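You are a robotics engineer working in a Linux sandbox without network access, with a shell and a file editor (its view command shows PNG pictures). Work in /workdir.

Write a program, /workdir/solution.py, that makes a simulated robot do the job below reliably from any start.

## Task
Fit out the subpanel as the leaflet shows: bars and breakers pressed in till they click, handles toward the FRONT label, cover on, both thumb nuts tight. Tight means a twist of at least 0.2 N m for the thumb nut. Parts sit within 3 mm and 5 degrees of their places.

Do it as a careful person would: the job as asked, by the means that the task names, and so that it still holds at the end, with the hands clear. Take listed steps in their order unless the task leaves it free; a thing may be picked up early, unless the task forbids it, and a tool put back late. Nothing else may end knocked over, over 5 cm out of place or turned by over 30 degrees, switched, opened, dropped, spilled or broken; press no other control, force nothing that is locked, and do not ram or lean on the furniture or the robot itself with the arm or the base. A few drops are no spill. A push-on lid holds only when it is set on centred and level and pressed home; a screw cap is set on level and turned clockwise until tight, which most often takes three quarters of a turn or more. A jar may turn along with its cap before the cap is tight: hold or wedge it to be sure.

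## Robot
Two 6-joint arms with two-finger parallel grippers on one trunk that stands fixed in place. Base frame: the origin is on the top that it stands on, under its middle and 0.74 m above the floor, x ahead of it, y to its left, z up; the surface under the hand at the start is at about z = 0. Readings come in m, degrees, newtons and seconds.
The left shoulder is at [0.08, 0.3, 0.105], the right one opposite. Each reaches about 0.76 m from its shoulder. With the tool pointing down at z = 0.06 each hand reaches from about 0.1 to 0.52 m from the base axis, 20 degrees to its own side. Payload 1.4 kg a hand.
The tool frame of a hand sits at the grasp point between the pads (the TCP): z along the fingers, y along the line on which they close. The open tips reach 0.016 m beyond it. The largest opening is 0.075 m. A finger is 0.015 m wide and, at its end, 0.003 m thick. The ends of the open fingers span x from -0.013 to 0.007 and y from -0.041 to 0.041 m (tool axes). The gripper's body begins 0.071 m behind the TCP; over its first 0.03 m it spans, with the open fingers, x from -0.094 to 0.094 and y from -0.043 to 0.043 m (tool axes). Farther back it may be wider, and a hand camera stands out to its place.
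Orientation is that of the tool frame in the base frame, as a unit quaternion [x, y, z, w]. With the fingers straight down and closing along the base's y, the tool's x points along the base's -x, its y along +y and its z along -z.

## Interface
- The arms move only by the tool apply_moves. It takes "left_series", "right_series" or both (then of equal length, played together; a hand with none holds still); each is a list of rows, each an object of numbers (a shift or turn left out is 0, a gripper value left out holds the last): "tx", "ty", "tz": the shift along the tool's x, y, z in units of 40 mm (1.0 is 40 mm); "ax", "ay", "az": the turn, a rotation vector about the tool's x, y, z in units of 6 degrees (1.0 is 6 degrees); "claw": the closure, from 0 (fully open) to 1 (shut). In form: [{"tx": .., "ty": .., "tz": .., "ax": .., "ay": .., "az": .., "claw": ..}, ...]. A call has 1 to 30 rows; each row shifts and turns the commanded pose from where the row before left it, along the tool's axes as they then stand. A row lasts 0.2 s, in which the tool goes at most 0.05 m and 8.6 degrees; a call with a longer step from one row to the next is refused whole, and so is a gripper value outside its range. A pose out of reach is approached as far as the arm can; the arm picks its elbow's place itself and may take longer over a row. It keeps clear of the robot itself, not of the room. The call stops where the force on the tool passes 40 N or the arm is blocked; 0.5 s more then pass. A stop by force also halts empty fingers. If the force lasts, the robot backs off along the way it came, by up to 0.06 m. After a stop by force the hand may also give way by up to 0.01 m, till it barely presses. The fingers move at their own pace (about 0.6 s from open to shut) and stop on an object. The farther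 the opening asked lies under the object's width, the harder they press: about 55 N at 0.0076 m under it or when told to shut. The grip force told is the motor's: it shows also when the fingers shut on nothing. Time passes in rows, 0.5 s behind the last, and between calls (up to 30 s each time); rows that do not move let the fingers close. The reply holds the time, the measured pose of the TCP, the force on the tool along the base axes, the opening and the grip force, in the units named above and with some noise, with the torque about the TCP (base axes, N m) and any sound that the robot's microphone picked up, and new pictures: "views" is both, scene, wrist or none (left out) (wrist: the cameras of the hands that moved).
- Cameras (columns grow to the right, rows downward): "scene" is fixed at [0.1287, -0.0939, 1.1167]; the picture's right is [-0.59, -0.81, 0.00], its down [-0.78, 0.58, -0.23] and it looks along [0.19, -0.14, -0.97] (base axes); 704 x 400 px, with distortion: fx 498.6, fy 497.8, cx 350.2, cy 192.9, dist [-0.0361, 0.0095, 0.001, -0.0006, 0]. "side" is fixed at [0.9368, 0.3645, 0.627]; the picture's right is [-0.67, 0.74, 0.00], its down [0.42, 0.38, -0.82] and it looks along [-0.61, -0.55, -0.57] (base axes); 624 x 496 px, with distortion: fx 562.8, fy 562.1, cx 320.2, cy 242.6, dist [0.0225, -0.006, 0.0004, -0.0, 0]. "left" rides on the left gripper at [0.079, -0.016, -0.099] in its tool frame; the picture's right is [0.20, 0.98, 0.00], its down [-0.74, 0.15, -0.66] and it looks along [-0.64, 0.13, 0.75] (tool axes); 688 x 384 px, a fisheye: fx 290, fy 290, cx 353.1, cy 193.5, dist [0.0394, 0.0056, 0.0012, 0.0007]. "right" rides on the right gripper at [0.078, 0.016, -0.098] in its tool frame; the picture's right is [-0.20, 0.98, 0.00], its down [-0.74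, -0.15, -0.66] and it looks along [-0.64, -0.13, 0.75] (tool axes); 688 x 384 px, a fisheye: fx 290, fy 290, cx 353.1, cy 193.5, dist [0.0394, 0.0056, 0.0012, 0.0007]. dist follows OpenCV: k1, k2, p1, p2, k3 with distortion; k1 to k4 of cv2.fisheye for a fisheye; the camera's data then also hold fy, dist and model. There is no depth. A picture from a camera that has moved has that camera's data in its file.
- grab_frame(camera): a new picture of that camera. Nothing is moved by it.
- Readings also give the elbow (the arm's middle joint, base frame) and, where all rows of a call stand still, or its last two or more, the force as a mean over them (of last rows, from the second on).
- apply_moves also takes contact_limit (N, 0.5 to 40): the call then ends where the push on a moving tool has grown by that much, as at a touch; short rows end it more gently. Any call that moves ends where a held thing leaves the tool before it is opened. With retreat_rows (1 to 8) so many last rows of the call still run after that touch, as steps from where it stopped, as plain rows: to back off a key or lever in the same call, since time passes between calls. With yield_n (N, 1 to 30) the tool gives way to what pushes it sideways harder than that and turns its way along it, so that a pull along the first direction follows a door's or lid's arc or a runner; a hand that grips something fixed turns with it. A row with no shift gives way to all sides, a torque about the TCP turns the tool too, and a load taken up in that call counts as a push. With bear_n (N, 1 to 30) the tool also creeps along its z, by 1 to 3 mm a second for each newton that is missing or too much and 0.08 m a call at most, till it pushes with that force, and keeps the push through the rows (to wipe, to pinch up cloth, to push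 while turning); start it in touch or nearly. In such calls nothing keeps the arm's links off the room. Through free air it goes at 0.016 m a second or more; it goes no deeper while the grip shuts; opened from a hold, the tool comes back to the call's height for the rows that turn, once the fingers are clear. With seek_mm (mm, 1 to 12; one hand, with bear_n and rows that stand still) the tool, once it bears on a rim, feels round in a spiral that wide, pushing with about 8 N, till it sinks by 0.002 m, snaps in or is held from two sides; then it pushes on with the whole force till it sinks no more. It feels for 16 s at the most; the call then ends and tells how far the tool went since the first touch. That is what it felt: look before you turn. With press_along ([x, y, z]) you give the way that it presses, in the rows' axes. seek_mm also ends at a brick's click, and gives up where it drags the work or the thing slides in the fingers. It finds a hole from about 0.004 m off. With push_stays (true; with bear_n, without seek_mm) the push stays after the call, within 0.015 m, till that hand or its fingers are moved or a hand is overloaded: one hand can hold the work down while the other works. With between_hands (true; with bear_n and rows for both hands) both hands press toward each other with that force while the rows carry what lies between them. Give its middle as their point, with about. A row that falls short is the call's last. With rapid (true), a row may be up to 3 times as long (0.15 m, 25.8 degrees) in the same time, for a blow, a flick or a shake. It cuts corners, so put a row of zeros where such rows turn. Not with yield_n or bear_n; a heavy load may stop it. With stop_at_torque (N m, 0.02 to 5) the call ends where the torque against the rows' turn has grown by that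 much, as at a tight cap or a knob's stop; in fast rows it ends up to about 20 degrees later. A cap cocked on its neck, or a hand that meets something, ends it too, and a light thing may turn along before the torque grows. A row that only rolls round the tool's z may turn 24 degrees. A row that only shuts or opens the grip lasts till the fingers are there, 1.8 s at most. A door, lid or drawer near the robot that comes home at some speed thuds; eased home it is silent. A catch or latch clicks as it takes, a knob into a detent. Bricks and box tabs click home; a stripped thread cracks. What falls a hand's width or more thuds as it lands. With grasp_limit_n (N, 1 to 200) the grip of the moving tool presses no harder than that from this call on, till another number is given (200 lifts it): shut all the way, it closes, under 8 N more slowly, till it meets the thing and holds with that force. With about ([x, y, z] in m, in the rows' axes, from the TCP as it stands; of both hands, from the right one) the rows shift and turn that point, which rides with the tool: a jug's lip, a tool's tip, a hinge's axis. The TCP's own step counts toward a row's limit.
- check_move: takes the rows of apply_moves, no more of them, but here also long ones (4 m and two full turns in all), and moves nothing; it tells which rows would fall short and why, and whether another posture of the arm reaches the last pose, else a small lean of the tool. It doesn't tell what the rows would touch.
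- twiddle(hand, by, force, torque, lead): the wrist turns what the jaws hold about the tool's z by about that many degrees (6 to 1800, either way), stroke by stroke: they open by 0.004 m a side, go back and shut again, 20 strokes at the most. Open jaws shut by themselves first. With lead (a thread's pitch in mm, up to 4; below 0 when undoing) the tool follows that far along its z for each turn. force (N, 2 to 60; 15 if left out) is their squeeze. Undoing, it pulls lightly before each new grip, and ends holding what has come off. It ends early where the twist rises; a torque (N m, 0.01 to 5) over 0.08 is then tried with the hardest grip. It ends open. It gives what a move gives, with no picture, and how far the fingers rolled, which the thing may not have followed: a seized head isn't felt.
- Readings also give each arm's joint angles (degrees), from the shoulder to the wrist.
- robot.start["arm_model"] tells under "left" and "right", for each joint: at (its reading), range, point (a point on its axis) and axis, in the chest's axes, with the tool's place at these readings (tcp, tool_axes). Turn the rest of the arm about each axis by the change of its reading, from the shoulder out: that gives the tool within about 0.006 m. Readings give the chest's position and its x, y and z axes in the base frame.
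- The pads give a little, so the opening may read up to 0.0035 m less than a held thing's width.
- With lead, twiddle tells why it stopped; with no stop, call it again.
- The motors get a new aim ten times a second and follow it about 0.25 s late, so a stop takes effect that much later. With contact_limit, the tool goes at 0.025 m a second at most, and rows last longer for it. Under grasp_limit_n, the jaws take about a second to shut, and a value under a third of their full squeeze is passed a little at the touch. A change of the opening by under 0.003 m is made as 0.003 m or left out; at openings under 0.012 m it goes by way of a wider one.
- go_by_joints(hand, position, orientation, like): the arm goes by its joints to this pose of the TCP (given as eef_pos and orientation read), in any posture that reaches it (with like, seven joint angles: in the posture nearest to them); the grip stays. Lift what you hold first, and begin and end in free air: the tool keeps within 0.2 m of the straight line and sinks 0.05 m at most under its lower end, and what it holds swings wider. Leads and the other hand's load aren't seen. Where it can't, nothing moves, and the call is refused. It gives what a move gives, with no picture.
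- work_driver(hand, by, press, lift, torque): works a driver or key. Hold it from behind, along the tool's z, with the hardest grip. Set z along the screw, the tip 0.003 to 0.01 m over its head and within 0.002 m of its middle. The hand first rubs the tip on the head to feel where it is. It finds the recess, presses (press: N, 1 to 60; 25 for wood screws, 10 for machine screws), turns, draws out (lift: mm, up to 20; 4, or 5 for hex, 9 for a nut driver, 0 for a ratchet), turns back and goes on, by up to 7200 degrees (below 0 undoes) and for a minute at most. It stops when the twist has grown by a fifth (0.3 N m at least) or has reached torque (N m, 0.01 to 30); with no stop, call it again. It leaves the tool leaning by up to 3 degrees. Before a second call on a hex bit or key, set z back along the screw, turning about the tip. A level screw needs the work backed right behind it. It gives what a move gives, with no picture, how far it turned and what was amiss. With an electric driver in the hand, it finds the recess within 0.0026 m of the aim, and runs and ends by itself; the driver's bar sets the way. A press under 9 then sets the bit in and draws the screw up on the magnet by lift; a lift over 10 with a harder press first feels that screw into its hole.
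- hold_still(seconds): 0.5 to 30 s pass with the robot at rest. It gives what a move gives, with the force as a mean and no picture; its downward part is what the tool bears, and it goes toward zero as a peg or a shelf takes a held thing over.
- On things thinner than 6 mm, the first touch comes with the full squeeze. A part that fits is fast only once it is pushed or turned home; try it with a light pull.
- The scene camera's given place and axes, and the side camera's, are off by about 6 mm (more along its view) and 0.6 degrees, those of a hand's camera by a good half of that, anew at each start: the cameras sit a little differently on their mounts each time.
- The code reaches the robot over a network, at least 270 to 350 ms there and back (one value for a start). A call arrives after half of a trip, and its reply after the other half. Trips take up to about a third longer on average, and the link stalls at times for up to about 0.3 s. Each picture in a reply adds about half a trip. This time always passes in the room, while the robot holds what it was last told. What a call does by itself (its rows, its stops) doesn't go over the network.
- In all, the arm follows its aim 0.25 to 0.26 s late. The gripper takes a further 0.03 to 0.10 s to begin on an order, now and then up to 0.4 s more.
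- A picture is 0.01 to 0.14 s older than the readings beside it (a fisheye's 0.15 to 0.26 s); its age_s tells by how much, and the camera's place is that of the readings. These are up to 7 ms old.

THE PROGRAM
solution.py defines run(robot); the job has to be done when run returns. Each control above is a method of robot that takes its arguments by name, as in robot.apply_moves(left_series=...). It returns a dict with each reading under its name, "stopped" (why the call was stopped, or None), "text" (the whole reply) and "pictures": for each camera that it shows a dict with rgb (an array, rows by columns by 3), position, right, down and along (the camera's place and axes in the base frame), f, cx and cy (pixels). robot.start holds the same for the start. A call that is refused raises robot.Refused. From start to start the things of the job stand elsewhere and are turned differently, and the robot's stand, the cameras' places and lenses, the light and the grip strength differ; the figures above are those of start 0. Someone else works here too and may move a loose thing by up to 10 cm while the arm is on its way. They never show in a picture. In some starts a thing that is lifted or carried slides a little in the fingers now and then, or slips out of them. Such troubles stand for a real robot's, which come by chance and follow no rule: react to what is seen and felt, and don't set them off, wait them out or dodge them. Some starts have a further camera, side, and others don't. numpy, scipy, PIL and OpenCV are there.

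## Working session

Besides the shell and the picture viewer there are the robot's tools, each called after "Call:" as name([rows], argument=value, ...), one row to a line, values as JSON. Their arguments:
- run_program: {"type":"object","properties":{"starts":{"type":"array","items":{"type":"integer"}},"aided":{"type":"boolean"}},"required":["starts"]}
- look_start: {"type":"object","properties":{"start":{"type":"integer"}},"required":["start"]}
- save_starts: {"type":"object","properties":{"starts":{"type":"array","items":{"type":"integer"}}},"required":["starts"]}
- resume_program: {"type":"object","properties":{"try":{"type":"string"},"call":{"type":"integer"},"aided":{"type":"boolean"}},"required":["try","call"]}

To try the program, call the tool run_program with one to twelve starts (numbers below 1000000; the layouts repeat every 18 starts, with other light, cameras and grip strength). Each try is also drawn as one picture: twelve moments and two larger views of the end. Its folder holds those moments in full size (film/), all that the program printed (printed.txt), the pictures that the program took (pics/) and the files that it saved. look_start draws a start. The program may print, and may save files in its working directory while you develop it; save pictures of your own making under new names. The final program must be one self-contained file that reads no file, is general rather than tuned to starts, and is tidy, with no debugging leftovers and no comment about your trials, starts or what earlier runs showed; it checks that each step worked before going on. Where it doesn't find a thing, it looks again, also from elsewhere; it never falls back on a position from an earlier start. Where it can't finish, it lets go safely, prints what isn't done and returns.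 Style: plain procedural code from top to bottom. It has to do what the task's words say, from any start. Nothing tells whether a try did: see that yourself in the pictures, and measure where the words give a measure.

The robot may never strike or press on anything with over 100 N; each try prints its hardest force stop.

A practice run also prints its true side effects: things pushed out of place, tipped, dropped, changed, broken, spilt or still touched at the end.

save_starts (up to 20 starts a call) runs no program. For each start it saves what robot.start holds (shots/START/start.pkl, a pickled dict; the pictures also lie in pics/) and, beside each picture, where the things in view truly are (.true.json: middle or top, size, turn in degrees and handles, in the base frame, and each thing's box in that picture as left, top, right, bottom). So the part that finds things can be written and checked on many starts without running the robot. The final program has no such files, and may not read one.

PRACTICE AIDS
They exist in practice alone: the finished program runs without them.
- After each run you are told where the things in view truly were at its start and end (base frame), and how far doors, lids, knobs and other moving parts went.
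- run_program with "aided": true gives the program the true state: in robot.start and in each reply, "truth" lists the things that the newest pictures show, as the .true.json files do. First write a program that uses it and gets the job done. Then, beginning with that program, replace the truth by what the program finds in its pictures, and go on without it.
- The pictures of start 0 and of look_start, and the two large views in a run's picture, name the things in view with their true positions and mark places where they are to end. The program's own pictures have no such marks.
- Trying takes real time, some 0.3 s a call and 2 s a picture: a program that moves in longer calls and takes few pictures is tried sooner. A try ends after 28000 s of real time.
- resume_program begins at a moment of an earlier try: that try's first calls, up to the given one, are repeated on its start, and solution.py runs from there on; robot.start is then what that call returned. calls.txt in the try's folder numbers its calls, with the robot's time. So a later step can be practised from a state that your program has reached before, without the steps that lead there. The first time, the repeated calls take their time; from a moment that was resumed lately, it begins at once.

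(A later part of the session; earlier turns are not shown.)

```bash
cd /workdir && cat src/65_finding.py
```

```text
# ---------------------------------------------------------------- finding things

POLE = np.array([-0.02, 0.0])


def stances_for(kind):
    """The poses in which a thing can rest on the table, the usual ones first."""
    turns = [np.eye(4)]
    if kind in PAINT:
        turns += [spin(Y, 90), spin(Y, -90), spin(X, 90), spin(X, -90)]
    elif kind in BARS:
        turns += [spin(X, 90), spin(X, 180), spin(Y, 90), spin(Y, -90)]
    elif kind == "nut":
        turns += [spin(X, 180), spin(Y, 90)]
    corners = [transform(turn, SHAPES[kind]["points"]) for turn in turns]
    return [shift(*-(c.max(0) + c.min(0))[:2] / 2, -c[:, Z].min()) @ turn for turn, c in zip(turns, corners)]


def levelled(pose, stance):
    """The pose flat on the table, in this stance, that is nearest to a pose."""
    level = pose @ inv(stance)
    return shift(*level[:2, 3]) @ spin(Z, np.degrees(np.arctan2(level[1, 0], level[0, 0]))) @ stance


def is_round(kind, pose):
    """Whether a thing that rests so looks the same however it is turned on the table."""
    return kind == "nut" and abs(pose[Z, Z]) > 0.7


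STANCES = {kind: stances_for(kind) for kind in SHAPES}


def tint_of(colours):
    light = colours.mean(-1, keepdims=True)
    return (colours - light) / (light + 0.15)


def misfit(seen, colour):
    """From 0 to 1: how unlike a colour, in light or shade, are the colours seen (relative to the table's)."""
    wanted = np.asarray(colour, np.float32) / np.float32(TABLE)
    light, wanted_light = seen.mean(-1, keepdims=True), wanted.mean(-1, keepdims=True)
    tint, wanted_tint = tint_of(seen), tint_of(wanted)
    share = (tint * wanted_tint).sum(-1, keepdims=True) / ((wanted_tint ** 2).sum(-1, keepdims=True) + 1e-6)
    off_tint = norm(tint - np.clip(share, 0.55, 1.3) * wanted_tint, axis=-1)
    lighter = np.log((light + 0.1) / (wanted_light + 0.1))
    off_light = np.maximum(-lighter - 0.65, (lighter - 0.25) * (wanted_light < 0.5))[..., 0]
    return np.clip(np.maximum((off_tint - 0.08) / 0.22, off_light / 0.3), 0, 1)


def robot_spheres(camera):
    """Centres, in the camera's frame, and radii of spheres that cover the robot, save the camera's own hand."""
    spheres = [(*POLE, 0.02, 0.065)]
    for hand, arm in arms.items():
        chain = [link[:3, 3] for link in arm["parent"]["pose"] @ np.array(links(hand, arm["joints"]))]
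        spheres += [(x, 0.3 * SIDE[hand] + y, 0, 0.035) for x in (0.025, 0.06) for y in np.linspace(-0.09, 0.09, 7)]
        joints = [chain[0] * (1, 1, 0), *chain[1:5]][:4 if camera["parent"] is arm else 5]
        spheres += [(*p, 0.06) for a, b in zip(joints, joints[1:]) for p in np.linspace(a, b, 7)]
        if camera["parent"] is not arm:
            spheres += [(*p, 0.025) for p in transform(where(arm), hand_points(hand, arm["width"])[::2])]
    spheres = np.array(spheres)
    centres = transform(inv(where(camera)), spheres[:, :3])
    outside = norm(centres, axis=1) > 1.2 * spheres[:, 3]
    return centres[outside], spheres[outside, 3]


def compare(picture, camera, without=()):
    """Set a picture against what is known: for each pixel, its colour and how far that is unexplained."""
    height, width = picture["rgb"].shape[:2]
    pixels = np.stack(np.meshgrid(np.arange(width), np.arange(height)), -1).reshape(-1, 2).astype(float)
    rays, scene, eye = sight_lines(picture, pixels), scenery(camera, without), where(camera)
    depth, body, _, colour, _ = map(np.concatenate, zip(*(cast(scene, some) for some in np.array_split(rays, 12))))
    places = transform(eye, rays * depth[:, None])
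    shown = in_picture(picture, pixels, 1) & (np.abs(places[:, :2] - (0.4, 0)) < (0.5, 0.85)).all(1)
    shown &= ~np.isin(body, range(len(arms)))
    for sphere in zip(*robot_spheres(camera)):
        shown &= ~passes_near(rays, sphere[0][None], sphere[1])[:, 0]
    colours = cv2.GaussianBlur(picture["rgb"].astype(np.float32), (0, 0), 0.7).reshape(-1, 3)
    bare = colours[shown & (body < 0) & (np.abs(places[:, :2] - (0.3, 0)) < (0.25, 0.4)).all(1)]
    bare = bare if len(bare) > 500 else colours
    low, high = np.quantile(bare.sum(1), (0.5, 0.85))
    seen = colours / np.median(bare[(bare.sum(1) >= low) & (bare.sum(1) <= high)], 0)
    odd = misfit(seen, colour * np.where(body < 0, 1.15, 1)[:, None]) * shown
    return {"picture": picture, "camera": camera, "scene": scene, "eye": eye, "size": (height, width),
            "rays": rays, "depth": depth, "body": body, "shown": shown, "seen": seen, "odd": odd,
            "grain": max(1.5, 0.0035 * picture["f"] / eye[Z, 3]), "merits": {}}


def top_view(shape, stance):
    """Some points of a shape that show from above, their colours, and a ring round it at its foot and top."""
    corners = transform(stance, shape["points"])
    spots = np.random.default_rng(0).uniform(corners.min(0), corners.max(0), (1500, 3))
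    eye = shift(z=3.0) @ DOWN
    rays = transform(inv(eye), spots)
    rays /= norm(rays, axis=1, keepdims=True)
    coarse = {"shape": assemble([s for s in shape["solids"] if s["radius"] > 0.009])}
    depth, body, _, colour, _ = cast({"table": inv(eye), "bodies": [(coarse, inv(eye) @ stance)]}, rays)
    chosen = []
    for paint in np.unique(colour[body == 0], axis=0):
        alike = np.flatnonzero((body == 0) & (colour == paint).all(1))
        chosen += list(alike[:round(np.sqrt(len(alike)) * 0.8)])
    points = transform(eye, rays[chosen] * depth[chosen, None])
    grid = np.array(list(itertools.product((-1, -0.5, 0, 0.5, 1), repeat=2)))
    border = grid[(np.abs(grid) == 1).sum(1) == 1] * (corners.max(0)[:2] + 0.006)
    rings = [np.c_[border, np.full(len(border), z)] for z in (0, np.median(points[:, Z]))]
    return np.concatenate([points, *rings]), colour[chosen]


def pixel_numbers(view, points):
    """Where points of the base frame fall in a view's arrays; the corner pixel stands for all outside."""
    pixels = np.rint(project(view["picture"], transform(inv(view["eye"]), points))).astype(int)
    return np.where(in_picture(view["picture"], pixels, 1), pixels @ (1, view["size"][1]), 0)


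def free_of_solids(view, margin):
    """Which pixels lie more than a margin from every known thing and from every patch of plainly odd colour."""
    taken = ((view["body"] >= 0) | (view["odd"] > 0.9) | ~view["shown"]).reshape(view["size"]).astype(np.uint8)
    taken = cv2.morphologyEx(taken, cv2.MORPH_OPEN, np.ones((int(2 * view["grain"]) | 1,) * 2))
    return cv2.dilate(taken, np.ones((int(2 * margin) | 1,) * 2)) == 0


def busy(view):
    """From 0 to 1 for each pixel on the open table: how much fine detail it has."""
    light, grain = view["seen"].mean(1).reshape(view["size"]).astype(np.float32), view["grain"]
    soft = cv2.GaussianBlur(light, (0, 0), grain)
    detail = cv2.GaussianBlur(np.abs(light - soft) / (soft + 0.1), (0, 0), grain / 2)
    return (np.clip(detail / 0.06, 0, 1) * free_of_solids(view, 2 * grain)).ravel()


def silvery(view):
    """From 0 to 1 for each pixel on the open table: how clearly it is in a narrow streak that is bluer than around."""
    colours, grain = 150 * view["seen"].reshape(*view["size"], 3).astype(np.float32), view["grain"]
    blue = cv2.GaussianBlur(blueness(colours), (0, 0), grain / 3) * free_of_solids(view, 3)
    blue -= cv2.morphologyEx(blue, cv2.MORPH_OPEN, np.ones((int(7 * grain) | 1,) * 2))
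    return (np.clip((blue - 0.01) / 0.03, 0, 1) * free_of_solids(view, 3)).ravel()


def merit(view, colour):
    """For each pixel, how much speaks for a new surface of this colour there."""
    colour = tuple(colour)
    if colour not in view["merits"]:
        news = 0.2 * busy(view) + 0.9 * silvery(view) if colour == SILVER else view["odd"]
        view["merits"][colour] = (news - 1.6 * misfit(view["seen"], colour)) * view["shown"]
    return view["merits"][colour]


def rough_scores(view, guess, poses):
    """How well the colours seen suit a guess's top view at each of these poses: 1 at best."""
    points, colours = guess["top"]
    numbers = pixel_numbers(view, transform(poses, points).reshape(-1, 3)).reshape(len(poses), -1).T
    inside = sum(merit(view, colour)[row] for colour, row in zip(colours, numbers))
    around = np.maximum(merit(view, guess["main colour"])[numbers[len(colours):]], 0).reshape(2, -1, len(poses))
    return inside / len(guess["telling"]) - 0.8 * around.min(0).mean(0)


def guesses_for(view, kind, shape, stance, places):
    """The places and turns at which a thing in this stance might lie, judged by colour alone."""
    points, colours = top_view(shape, stance)
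    telling = np.flatnonzero((misfit(colours / TABLE, TABLE) > 0.5) | (kind == "silver") & (colours == SILVER).all(1))
    anchor = telling[norm(points[telling, :2], axis=1).argmin()]
    guess = {"kind": kind, "shape": shape, "stance": stance, "top": (points, colours), "telling": telling,
             "main colour": np.median(colours[telling], 0)}
    anchors = np.c_[places, np.full(len(places), points[anchor, Z])]
    places = places[merit(view, colours[anchor])[pixel_numbers(view, anchors)] > 0.4]
    if not len(places):
        return []
    count = 1 if is_round(kind, stance) else 72 if shape["radius"] > 0.1 else 36
    turns = spin(Z, np.arange(count) * 360 / count) @ shift(*-points[anchor, :2])
    scores = np.block([[rough_scores(view, guess, shift(*some.T) @ turn)
                        for some in np.array_split(places, len(places) // 2000 + 1)] for turn in turns])
    guesses = []
    for quarter in np.array_split(np.arange(count), min(count, 4)):
        best, turn = scores[quarter].max(0), quarter[scores[quarter].argmax(0)]
        for _ in range(14):
            i = best.argmax()
            if best[i] > 0.25:
                guesses.append({**guess, "pose": shift(*places[i]) @ turns[turn[i]], "score": best[i]})
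                best[norm(places - places[i], axis=1) < 0.02] = 0
    return guesses


def cover_up(view, shape, pose):
    """The pixels at which a shape with this pose in the camera would show, with its depth and colour there."""
    near = np.flatnonzero(passes_near(view["rays"], transform(pose, shape["middle"])[None], shape["radius"])[:, 0])
    alone = {**view["scene"], "bodies": [({"shape": shape}, pose)]}
    depth, body, part, colour, normal = cast(alone, view["rays"][near])
    colour[shape["radii"][part] * view["picture"]["f"] < 3 * depth] = shape["solids"][0]["colour"]
    colour[(colour == SILVER).all(1) & (normal @ view["scene"]["table"][:3, Z] < 0.7)] = TABLE
    shows = (body == 0) & (depth < view["depth"][near]) & view["shown"][near]
    return near[shows], depth[shows], colour[shows], shows.sum() / max((body == 0).sum(), 1)


def try_guess(view, guess):
    """Fit a guess's edges, then reckon how much of the picture it explains. None if too little of it shows."""
    pose = guess["pose"] @ guess["stance"]
    turn = 0.01 if is_round(guess["kind"], pose) else 3 if guess["shape"]["radius"] > 0.1 else 6
    prior = on_table(pose, 3.5, turn) + spread(1.5, 1.5, 1.5, 0.7, 0.7, 0.7)
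    fit = fit_pose(view["picture"], view["scene"], guess, inv(view["eye"]) @ pose, prior)
    if not fit:
        return None
    pixels, depth, colour, share = cover_up(view, guess["shape"], fit["pose"])
    corners = project(view["picture"], transform(fit["pose"], guess["shape"]["points"]))
    if share * in_picture(view["picture"], corners).mean() ** 2 < 0.65:
        return None
    wrong = misfit(view["seen"][pixels], colour)
    gains, telling = view["odd"][pixels] - wrong, misfit(colour / TABLE, TABLE)
    if guess["kind"] == "silver":
        telling = (colour == SILVER).all(1)
        gains = telling * (1.6 * np.maximum(merit(view, SILVER)[pixels], 0) - 0.6)
    return {**guess, **fit, "pixels": pixels, "depth": depth, "wrong": wrong,
            "gain": gains.sum(), "telling": telling.sum()}


def times_refuted(kind, pose):
    return sum(other == kind and norm(place - pose[:2, 3]) < 0.03 for other, place in room["refuted"])


def is_convincing(view, found):
    """Whether a find fits well enough and stands clear of the known things.

    It has to fit the better the odder its stance is, the farther it lies from the enclosure and the arms, and where
    it lies deep in other clutter, such as a leaflet with its pictures of the parts. Silver may mirror any colour.
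    """
    shape, pose = found["shape"], levelled(view["eye"] @ found["pose"], found["stance"])
    needed = {"enclosure": 0.42, "cover": 0.55, "silver": 0.45}.get(found["kind"], 0.66)
    needed += 0.12 * (likelihood(found) == 0) + 0.05 * times_refuted(found["kind"], pose)
    if enclosure():
        needed += max(1.5 * (norm((pose - where(enclosure()))[:2, 3]) - 0.45), 3 * (reach_to(pose[:2, 3]) - 0.56), 0)
    if found["kind"] in (*BARS, "nut"):
        needed += 0.3 * (room["depth in clutter"][cells(pose[:3, 3])] > 0.023)
    if found["kind"] in ("enclosure", "cover"):
        coloured = found["wrong"].mean() < 0.35
    else:
        coloured = found["gain"] > 0.4 * found["telling"]
    if not coloured:
        needed += 0.15 if found["kind"] == "silver" else np.inf
    core = 0.7 * shape["points"] + 0.3 * shape["middle"]
    under = map_things()[cells(transform(pose, core))]
    return found["support"] > needed and np.mean(under > 0.004) < 0.25


def identify(view, kind, pose):
    """Breakers differ only on top: the colour, and the turn from this pose in the camera, that suit the view best."""
    options = [(kind, 0)] + [(other, turn) for other in sorted(set(wanted_kinds())) for turn in (0, 180)
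                             if kind in PAINT and family(other) == family(kind)]
    gains = []
    for other, turn in options:
        pixels, _, colour, _ = cover_up(view, SHAPES[other], pose @ spin(Z, turn))
        gains.append((view["odd"][pixels] - misfit(view["seen"][pixels], colour)).sum())
    gains[0] += 5 + 0.002 * len(pixels)
    return options[np.argmax(gains)]


def adopt(view, found):
    """Add a find to the known things, set flat on the table, and mark its pixels as explained."""
    kind, turn = identify(view, found["kind"], found["pose"])
    pose = levelled(view["eye"] @ found["pose"], found["stance"]) @ spin(Z, turn)
    thing = next((t for t in things if t["kind"] == kind and t["lost"] and not t["seated"]), None)
    if thing is None:
        thing = new_frame(None, pose, MODEL_ERROR, kind=kind, shape=SHAPES[kind], lost=True, seated=False, failures=[])
        things.append(thing)
    reset_frame(thing, None, pose, on_table(pose, 8, 0.01 if is_round(kind, pose) else 3))
    thing["fallen"] = False
    for other in things:
        other["lost"] &= other is not thing and not (other["parent"] is thing and other["seated"])
    room["ground"].append(pose[:2, 3])
    sight(view["picture"], view["camera"], thing)
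    view["scene"] = scenery(view["camera"])
    for key, values in (("odd", found["wrong"]), ("depth", found["depth"]), ("body", len(things) + 1)):
        view[key][found["pixels"]] = values
    view["merits"] = {}
    return thing


def loose_parts():
    return [t for t in things if not t["lost"] and not t["seated"] and t["kind"] != "enclosure"]


def family(kind):
    """The narrow breakers differ in little but their handles' colour, so one may be taken for another."""
    return "breaker" if kind in PAINT and kind != "green" else kind


def wanted_kinds():
    return [seat["kind"] for seat in seats if not seat["part"]]


def missing_kinds():
    """The kinds of which something may yet have to be found."""
    known, wanted = [family(part["kind"]) for part in loose_parts()], wanted_kinds()
    short = {kind for kind in wanted if known.count(family(kind)) < [*map(family, wanted)].count(family(kind))}
    return sorted(short) + ["enclosure"] * (not enclosure())


def enclosure():
    return next((t for t in things if t["kind"] == "enclosure" and not t["lost"]), None)


def places_around(middle, reach, step):
    spans = [np.arange(m - r, m + r, step) for m, r in zip(middle, np.broadcast_to(reach, 2))]
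    return np.stack(np.meshgrid(*spans), -1).reshape(-1, 2)


def likelihood(guess):
    """Parts mostly stand upright, sometimes lie on a side, and only seldom rest otherwise."""
    x, y, z = np.round(guess["stance"][Z, :3])
    on_side = x if guess["kind"] in PAINT else y * (guess["kind"] in BARS)
    return 1.0 if z > 0 else 0.5 * abs(on_side)


def may_rest(kind, stance):
    """Whether a stance is worth looking for: the odd ones once a part was lost, a bar on end only if it was left so."""
    lost = [where(thing) for thing in things if thing["lost"] and thing["kind"] == kind]
    if kind in BARS and abs(stance[Z, X]) > 0.9:
        return any(pose[Z, :3] @ stance[Z, :3] > 0.9 for pose in lost)
    return bool(lost) or len(room["in vain"]) > 20 or likelihood({"kind": kind, "stance": stance}) > 0


def all_guesses(view, kinds, places):
    return [guess for kind in sorted(set(kinds)) for stance in STANCES[kind] if may_rest(kind, stance)
            for guess in guesses_for(view, kind, SHAPES[kind], stance, places)]


def promise(guess):
    return guess["score"] + 0.5 * likelihood(guess)


def find(view, kinds, places):
    """Look among these places for missing things of these kinds, the plainest first."""
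    guesses = all_guesses(view, set(kinds) & set(missing_kinds()), places)
    for _ in range(20):
        guesses = [g for g in guesses if g["kind"] in missing_kinds() and g["score"] > 0.25]
        guesses.sort(key=promise, reverse=True)
        if not guesses:
            return
        reach = 0.4 * guesses[0]["shape"]["radius"] + 0.006
        near = [g for g in guesses if norm(g["pose"][:2, 3] - guesses[0]["pose"][:2, 3]) < reach]
        rivals = [g for k, g in enumerate(near) if sum(other["stance"] is g["stance"] for other in near[:k]) < 2][:8]
        guesses = [g for g in guesses if not any(g is rival for rival in rivals)]
        finds = [found for found in (try_guess(view, rival) for rival in rivals) if found]
        size = max([len(found["pixels"]) for found in finds], default=1)
        best = max(finds, key=lambda f: f["gain"] / size + f["support"] + 0.2 * likelihood(f), default=None)
        if best and is_convincing(view, best):
            adopt(view, best)
            for guess in guesses:
                guess["score"] = rough_scores(view, guess, guess["pose"][None])[0]
```

```bash
cd /workdir && cat src/80_handling.py
```

```text
# ---------------------------------------------------------------- picking up and setting down

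FULL_GRIP = 200


def refute(thing):
    """Give up a thing that is not as it seemed, and be slower to believe in its like at that place."""
    room["refuted"].append((thing["kind"], where(thing)[:2, 3]))
    lose(thing)


def confirm(robot, arm, wanted):
    """Look, and make sure that these things are where they are thought to be."""
    for _ in range(2):
        picture, fits = look(robot, arm, wanted)
        strays = [thing for thing, fit in zip(wanted, fits) if not (fit and fit["good"])]
        if not strays:
            return picture
    if strays[0] is enclosure():
        room["surveyed"] = False
    elif not is_held(strays[0]) and not strays[0]["seated"]:
        if strays[0]["kind"] not in PAINT:
            recognise(picture, cameras[arm["hand"]], strays[0])
        refute(strays[0])
    raise Setback(f"the {strays[0]['kind']} part is not seen where it should be")


def settle_on(robot, arm, goal):
    """Go down the last stretch to a pose. If the arm comes to rest off it, go down again and allow for that."""
    aim = goal
    for tries in range(3):
        glide(robot, arm, aim, 0.006, load=UNLOADED)
        miss = (where(arm) - goal)[:3, 3]
        if norm(miss) > 0.012:
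            break
        if norm(miss / (0.0035, 0.0035, 0.0035 if miss[Z] < 0 else 0.002)) < 1 + tries / 2:
            return
        aim = shift(*-0.8 * miss) @ aim
        if norm(miss[:2]) > 0.0025 or miss[Z] < 0:
            hover(robot, arm, aim, 0.012)
    raise Setback("the fingers did not get round the part")


def close_on(robot, arm, part, grasp):
    """Shut the fingers on a part, which centres it between them, and check by their opening that they have it."""
    send(robot, arm, [], claw=1.0, still=2, grasp_limit_n=FULL_GRIP)
    if not -0.005 < arm["width"] - grasp["width"] < 0.004:
        refute(part)
        raise Setback(f"the fingers did not close on the {part['kind']} part as they should")
    twist = to_twist(inv(where(arm) @ PINCH) @ where(part) @ grasp["pose"] @ PINCH)
    pose = PINCH @ from_twist(twist * (1, 0, 1, not is_thin(grasp), 1, 0)) @ inv(grasp["pose"] @ PINCH)
    part["taken from"] = where(part)
    part.pop("fell at", None)
    roll = 0.7 if part["kind"] in BARS else 1.5 + abs(np.degrees(twist[3])) / 3
    reset_frame(part, arm, pose, about_tcp(pose, 1.5, 0.4, 1.5, roll, 2, 0.4))
    arm.update(holds=part, grasp=grasp, latched=False)


def open_up(robot, arm, gap, parent=None):
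    """Let go; the part then rests on the table, or in its parent."""
    part, arm["holds"] = arm["holds"], None
    reset_frame(part, parent, inv(where(parent)) @ where(part), spread(1.5, 1.5, 1.5, 1.5, 1.5, 1.5))
    send(robot, arm, [], claw=claw_for(arm["width"] + gap), still=2, grasp_limit_n=FULL_GRIP)


def lookalikes(part):
    """A bar's or a nut's pose, and then the others in which it would look much the same from afar."""
    pose, middle = where(part), shift(*part["shape"]["middle"])
    poses = pose @ middle @ spin(X, np.arange(0, 360, 180 if part["kind"] == "nut" else 90)) @ inv(middle)
    poses = poses @ spin(Z, 180 * (poses[:, Z, Y] < -0.7))
    if part["kind"] == "nut":
        stances = np.r_[STANCES["nut"][:2], spin(Z, np.arange(0, 360, 20)) @ STANCES["nut"][2]]
        poses = np.r_[poses, shift(*(pose @ middle)[:2, 3]) @ stances]
    lowest = transform(poses, part["shape"]["points"])[..., Z].min(1)
    return shift(z=lowest[0] - lowest) @ poses


def truer_pose(picture, camera, part):
    """A pose of a bar or a nut that the picture bears out clearly better than the one believed; or None."""
    poses, evidence = lookalikes(part), []
    for pose in poses:
        prior = on_table(pose, 2.5, 0.01 if is_round(part["kind"], pose) else 4) + spread(1.5, 1.5, 1.5, 0.7, 0.7, 0.7)
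        fit = fit_pose(picture, scenery(camera, [part]), part, inv(where(camera)) @ pose, prior)
        evidence.append(fit["count"] * (fit["support"] - 0.45) if fit else 0)
    evidence[0] = max(8, evidence[0] + 8, 1.22 * evidence[0])
    return poses[np.argmax(evidence)] if np.argmax(evidence) else None


def recognise(picture, camera, part):
    """Make sure, from close by, of a breaker's colour and the way its handle points, and of which side is up.

    A bar on end shows too little for that. At every third try the fingers are left to tell.
    """
    kind, pose = part["kind"], None
    on_end = kind in BARS and abs(where(part)[Z, X]) > 0.9
    if kind in PAINT:
        kind, turn = identify(compare(picture, camera, [part]), kind, relative(part, camera)[0])
        pose = where(part) @ spin(Z, turn) if (kind, turn) != (part["kind"], 0) else None
    elif kind != "cover" and not on_end and len(part["failures"]) % 3:
        pose = truer_pose(picture, camera, part)
    if pose is not None:
        part.update(kind=kind, shape=SHAPES[kind])
        reset_frame(part, None, pose, on_table(pose, 3, 0.01 if is_round(kind, pose) else 5) + part["fallen"] * TUMBLED)
        raise Setback(f"the {kind} part is not of the colour, or not the way round, that it seemed")


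def pick(robot, plan):
    """Fetch a part as planned, looking at it from above, from near by and in the fingers."""
    arm, part, grasp = plan["arm"], plan["part"], plan["grasp"]
    part["failures"].append((arm["hand"], grasp["number"]))
    turn_frame(part, plan["side"])
    take_turn(robot, arm)
    goal = where(part) @ plan["approach"]
    clear = -headroom(widen(height_map(), 0.012), goal[None], hand_points(arm["hand"], grasp["opening"]))[0] + 0.012
    travel(robot, arm, goal, max(clear, 0.045), claw=claw_for(grasp["opening"]), grasp_limit_n=FULL_GRIP)
    recognise(confirm(robot, arm, [part]), cameras[arm["hand"]], part)
    aside = where(part)[:3, Z] * (0.01, 0.01, 0) * (not part["fallen"])  # clear of the shoulders of a part that lies
    aside -= goal[:3, Y] * (aside @ goal[:3, Y])
    for rise in (0.04, 0.018, 0.018, 0.018)[int(clear < 0.06):]:
        hover(robot, arm, shift(*aside) @ where(part) @ plan["approach"], rise)
        confirm(robot, arm, [part])
        if rise < 0.02 and norm((where(arm) - where(part) @ plan["approach"])[:2, 3] - aside[:2]) < 0.005:
            break
    settle_on(robot, arm, where(part) @ plan["approach"])
    close_on(robot, arm, part, grasp)
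    lift(robot, arm, 0.03)
    look(robot, arm, [part])
    part.update(failures=[], fallen=False)


def hover(robot, arm, goal, rise):
    """Move the tool straight to so much above a pose."""
    joints = raised(arm, goal, rise)
    if joints is None:
        raise Setback("a pose is out of reach")
    move(robot, arm, joints, 0.012)


def rest_on_table(part):
    """Take it that a part which was let go has settled into the stance nearest to its pose."""
    pose = where(part)
    stance = max(STANCES[part["kind"]], key=lambda s: s[Z, :3] @ pose[Z, :3])
    pose = levelled(pose, stance)
    reset_frame(part, None, pose, on_table(pose, 2, 0.01 if is_round(part["kind"], pose) else 3))


def set_down(robot, arm, pose):
    """Set the held part on the table in this pose and check that it stays so."""
    part = arm["holds"]
    room["shunned"].append(pose[:2, 3])
    travel(robot, arm, pose @ inv(part["pose"]), 0.025)
    look(robot, arm, [part])
    glide(robot, arm, shift(z=0.006) @ pose @ inv(part["pose"]), 0.008)
    glide(robot, arm, pose @ inv(part["pose"]), 0.004, load=2.5 * DOWNWARD)
    move(robot, arm, arm["joints"], load=UNLOADED)
    open_up(robot, arm, 0.018)
    rest_on_table(part)
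    lift(robot, arm, 0.04)
    room["shunned"].pop()
    confirm(robot, arm, [part])


# ---------------------------------------------------------------- fitting the parts in

def tool_for(arm, pose):
    """The tool's pose, or poses, that give the held part this pose in the enclosure."""
    return where(enclosure()) @ pose @ inv(arm["holds"]["pose"])


def offset_from(part, pose):
    """The twist from a pose in the enclosure to a part, in the enclosure's axes."""
    at = shift(*pose[:3, 3])
    return to_twist(inv(where(enclosure()) @ at) @ where(part) @ inv(pose) @ at)


def line_up(robot, arm, pose, rises, tolerance, slant=(0, 0)):
    """Bring the held part down over a pose in the enclosure, looking at both at each of these heights."""
    part = arm["holds"]
    stations = [shift(*np.multiply(slant, rise - rises[-1]), rise) for rise in rises]
    travel(robot, arm, tool_for(arm, shift(z=-rises[0]) @ stations[0] @ pose), rises[0])
    confirm(robot, arm, [part, enclosure()])
    for higher, station in zip(stations, stations[1:]):
        back = station + (higher - station) * min(1, 0.012 / (higher - station)[Z, 3])
        for tries in range(4):
            if tries:
                glide(robot, arm, tool_for(arm, back @ pose), 0.008)
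            goal = tool_for(arm, station @ pose)
            glide(robot, arm, goal, 0.005, contact_limit=22)
            if (where(arm) - goal)[Z, 3] > 0.007 or apart(where(arm), goal)[0] > 0.015:
                raise Setback(f"something is in the way of the {part['kind']} part")
            confirm(robot, arm, [part, enclosure()])
            miss = offset_from(part, station @ pose)
            if norm(miss[:2]) + part["shape"]["radius"] * abs(miss[5]) / 2 < tolerance * (1 + tries / 3):
                break


def bear_on(robot, arm, poses, force, point=(0, 0, 0), step=0.005):
    """Take the held part through poses in the enclosure while a point of it pushes with a force along its axes."""
    poses = np.reshape(poses, (-1, 4, 4))
    tools, base = tool_for(arm, poses), where(enclosure())
    force = np.tile(base[:3, :3] @ force, (len(poses), 1))
    levers = transform(base @ poses, [point])[:, 0] - tools[:, :3, 3]
    return move(robot, arm, joints_for(arm, tools), step, load=np.c_[force, np.cross(levers, force)], still=1)


def press_home(robot, arm, tool, forces):
    """Push down at a pose of the tool, harder and harder, till a click is heard."""
    for force in forces:
        if arm["latched"] or move(robot, arm, joints_for(arm, tool), 0.006, load=force * DOWNWARD, still=1)["stopped"]:
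            break
    move(robot, arm, joints_for(arm, tool), 0.008, load=3 * DOWNWARD)


def fit_breaker(robot, arm, goal):
    """Set a breaker on its blade, then press on its shoulders: fingers that still held it could lever it off again."""
    part, pose = arm["holds"], goal["pose"]
    line_up(robot, arm, goal["aside"] @ pose, (0.075, 0.06, 0.02), 0.0014)
    glide(robot, arm, tool_for(arm, goal["aside"] @ pose), 0.004, load=UNLOADED)
    for force in (4, 9, 14):
        bear_on(robot, arm, pose, (0, 0, -force))
        if offset_from(part, pose)[Z] < 0.0025:
            break
    else:
        raise Setback(f"the {part['kind']} breaker does not go onto its blade")
    bear_on(robot, arm, pose, (0, 0, -1))
    flip = 180 * (part["pose"][Y, Y] < 0)
    open_up(robot, arm, 0.008, enclosure())
    tool = where(enclosure()) @ pose @ shift(z=0.04 + FINGERTIP) @ spin(Z, flip) @ DOWN
    glide(robot, arm, tool, 0.004, load=UNLOADED)
    press_home(robot, arm, tool, (14, 22, 29, 36, 42, 48))


def fit_bar(robot, arm, goal):
    """The pockets leave no play, so one corner goes in first, is slid against their walls, and the rest follows."""
    pitch, roll, corner = BAR_PITCH, BAR_ROLL, transform(goal["turn"], BAR_CORNER * goal["corner"])
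    line_up(robot, arm, tipped(goal, pitch, roll, (0.0035, 0.003, 0)), (0.04, 0.02, 0.009), 0.0015)
    glide(robot, arm, tool_for(arm, tipped(goal, pitch, roll, (0.0035, 0.003, 0.0015))), 0.004, load=UNLOADED)
    stages = [([tipped(goal, pitch, roll, (0, 0.003, 0.002))], (4, 0, 1), corner),
              ([tipped(goal, pitch, roll, (0, 0.001, 0.001))], (2, 3.5, 3), corner),
              ([tipped(goal, pitch * k / 3, roll, (0, 0.001, 0.001)) for k in (2, 1)], (4, 2, 1.5), corner),
              ([tipped(goal, 0, roll, (0, 0.001, 0.001), yaw) for yaw in (0, 1, -0.5, 1, 0)], (4, 2, 3), corner / 2),
              ([tipped(goal, 0, 0.6 * roll, (0, 0, 0.001), yaw) for yaw in (0, -1, 0.7, -0.5)], (1, 4.5, 2), (0, 0, 0)),
              ([tipped(goal, 0, roll * k / 5) for k in (3, 2, 1, 0)], (1, 2.5, 6), (0, 0, 0))]
    for poses, force, point in stages:
        bear_on(robot, arm, poses, force * (goal["corner"] - (0, 0, 1)), point)
    press_home(robot, arm, tool_for(arm, goal["pose"]), (10, 16, 24))
    if not arm["latched"]:
        raise Setback(f"the {arm['holds']['kind']} bar did not click in")
    open_up(robot, arm, 0.009, enclosure())


def slant_past_shoulder(arm, pose):
    """How far the held part's way down to a pose must slant, for each unit of height, to miss the arm's shoulder."""
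    points = transform(where(enclosure()) @ pose, part_points(arm["holds"]["shape"])) - shoulder(arm["hand"])
    nearest = min(points[:, :2], key=norm)
    return nearest / norm(nearest) @ where(enclosure())[:2, :2] * np.clip((0.085 - norm(nearest)) / 0.04, 0, 0.8)


def fit_cover(robot, arm, goal):
    """Lower the cover over the studs and the breakers' noses, rocking it a little so that it doesn't jam."""
    part, pose = arm["holds"], goal["aside"] @ goal["pose"]
    line_up(robot, arm, pose, (0.05, 0.036, 0.02), 0.001, slant_past_shoulder(arm, pose))
    glide(robot, arm, tool_for(arm, shift(z=0.008) @ pose), 0.004, load=UNLOADED)
    rocking = [shift(z=0.004) @ pose @ spin(X, a) @ spin(Y, b / 2) @ spin(Z, (a + b) / 3) for a, b in circle(2, 6)]
    bear_on(robot, arm, [*rocking, *rocking, goal["pose"]], (0, 0, -3))
    if offset_from(part, goal["pose"])[Z] > 0.006:
        raise Setback("the cover does not go over its studs")
    move(robot, arm, arm["joints"], load=UNLOADED)
    open_up(robot, arm, 0.013, enclosure())
    reset_frame(part, enclosure(), goal["pose"], spread(1, 1, 1, 0.5, 0.3, 0.3))


def joined(shape, part, pose):
    """A shape with a part built into it."""
    return assemble(shape["solids"] + [solid(1000 * transform(pose, s["points"]), s["colour"]) for s in part["solids"]])


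def fit_in(robot, arm, goal):
    """Put the held part into its seat, let go, and look whether it sits there."""
    part, seat, pose = arm["holds"], goal["seat"], goal["pose"]
    {"cover": fit_cover, "brass": fit_bar, "silver": fit_bar}.get(seat["kind"], fit_breaker)(robot, arm, goal)
    lift(robot, arm, 0.04)
    look(robot, arm, [part, enclosure()])
    miss = offset_from(part, pose)
    astray = max(norm(miss[:3]) / 0.003, part["shape"]["radius"] * norm(miss[3:]) / 0.004) > 1
    if astray if seat["kind"] == "cover" else not arm["latched"]:
        raise Setback(f"the {part['kind']} part does not sit in its place")
    SHAPES["enclosure"] = joined(SHAPES["enclosure"], part["shape"], pose)
    seat.update(part=part, done=True)
    part["seated"] = True
    if seat["kind"] != "cover":
        enclosure()["shape"] = SHAPES["enclosure"]
        things[:] = [thing for thing in things if thing is not part]


# ---------------------------------------------------------------- the thumb nuts

NUT_GRASP = GRASPS["nut"][0]
NUT_PERCH = 0.0065  # how high over its seat a nut rests before its thread has taken


def around_stud(arm, seat, start, end):
    """Joint readings that roll the fingers round a nut, clockwise from above, between two angles of the last joint."""
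    axis = where(enclosure()) @ shift(*seat["pose"][:2, 3], seat["part"]["pose"][Z, 3])
    joints = joints_for(arm, axis @ spin(Z, np.arange(360.0, -360, -4)) @ NUT_GRASP["pose"])
    within = room_in_joints(joints) > 1
    if not within.any():
        raise Setback("a nut is out of reach")
    first = np.where(within, np.abs(joints[:, 5] - start), np.inf)[:90].argmin()
    return joints[first:first + max(np.argmax((joints[first:, 5] > end) | ~within[first:]), 1)]


def has_taken(robot, arm, perched):
    """Give the held nut a first turn on its stud, and try with a light pull whether its thread has taken."""
    bear_on(robot, arm, perched @ spin(Z, -np.arange(0.0, 121, 5)), (0, 0, -5), step=0.03)
    bear_on(robot, arm, shift(z=0.004) @ perched @ spin(Z, -120), (0, 0, 3))
    return offset_from(arm["holds"], perched)[Z] < 0.003


def start_nut(robot, arm, goal):
    """Set the held nut on its stud. Where it comes down on the stud's tip, tap around till it sinks lower."""
    nut, seat, pose = arm["holds"], goal["seat"], goal["pose"]
    line_up(robot, arm, pose, (0.045, 0.028, 0.016), 0.001)
    tip = np.inf
    for aside in [(0, 0), *circle(0.0013, 5), *circle(0.0024, 7)]:
        perched = shift(*aside, NUT_PERCH) @ pose
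        if tip < np.inf:
            lift(robot, arm, 0.006)
            glide(robot, arm, tool_for(arm, shift(z=0.014) @ perched), 0.02)
        glide(robot, arm, tool_for(arm, shift(z=-0.001) @ perched), 0.004, load=UNLOADED)
        bear_on(robot, arm, perched, (0, 0, -4))
        height = offset_from(nut, pose)[Z]
        if height < tip - 0.002:
            if has_taken(robot, arm, perched):
                break
            tip = height
    else:
        raise Setback("the nut did not take on its stud")
    height = offset_from(nut, pose)[Z]
    move(robot, arm, arm["joints"], load=UNLOADED)
    open_up(robot, arm, 0.012, enclosure())
    reset_frame(nut, enclosure(), seat["pose"] @ shift(z=height), spread(0.3, 0.3, 1, 0.3, 0.3, 0.01))
    nut["seated"], seat["part"] = True, nut


def return_to_nut(robot, seat):
    """Bring the open fingers of the better placed arm round a nut that is on its stud. Returns that arm."""
    nut = seat["part"]
    arm = min(arms.values(), key=lambda a: abs(norm(where(nut)[:2, 3] - shoulder(a["hand"])[:2]) - 0.27))
    take_turn(robot, arm)
    for rise in (0.04, 0.018):
        goal = tool_at(arm, around_stud(arm, seat, 0, 0)[0])
        travel(robot, arm, goal, rise, claw=claw_for(0.04), grasp_limit_n=FULL_GRIP)
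        confirm(robot, arm, [enclosure()])
        fit = look(robot, arm, [nut])[1][0]
        if not fit or fit["support"] < 0.25:
            seat["part"], nut["seated"] = None, False
            lose(nut)
            raise Setback("a nut is no longer on its stud")
    settle_on(robot, arm, tool_at(arm, around_stud(arm, seat, 0, 0)[0]))
    return arm


def twist_tight(robot, arm, stroke):
    """Go through a stroke in small steps, and tell whether the twist has grown to well over what counts as tight."""
    twists = [0.0]
    for joints in stroke:
        reply = move(robot, arm, joints, 0.01, load=2 * DOWNWARD, still=2)
        twists.append(reply[arm["hand"] + "_wrist_torque"][Z])
        if min(twists[-2:]) > 0.42 or min(twists[-5:]) > 0.3:
            return True
    return False


def tighten(robot, arm, seat):
    """Run a nut down its stud with a light grip, stroke by stroke; once it resists, twist it on with a hard one."""
    nut, resists = seat["part"], False
    for _ in range(30):
        move(robot, arm, around_stud(arm, seat, -100, arm["joints"][5])[::-1], 0.03)
        loosen(nut, spread(0.1, 0.1, 0.8, 0.1, 0.1, 0.01))
        confirm(robot, arm, [nut])
        stroke = around_stud(arm, seat, -100, 90)
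        send(robot, arm, [], claw=1.0, still=1, grasp_limit_n=FULL_GRIP if resists else 12)
        if resists:
            seat["done"] = twist_tight(robot, arm, stroke[1:13]) and offset_from(nut, seat["pose"])[Z] < 0.002
            resists = False
        else:
            resists = bool(move(robot, arm, stroke, 0.03, load=2 * DOWNWARD, stop_at_torque=0.12)["stopped"])
        if resists or seat["done"]:
            move(robot, arm, arm["joints"], load=UNLOADED)
        send(robot, arm, [], claw=claw_for(0.037), still=2, grasp_limit_n=FULL_GRIP)
        if seat["done"]:
            lift(robot, arm, 0.03)
            return
    raise Setback("a nut does not get tight")
```

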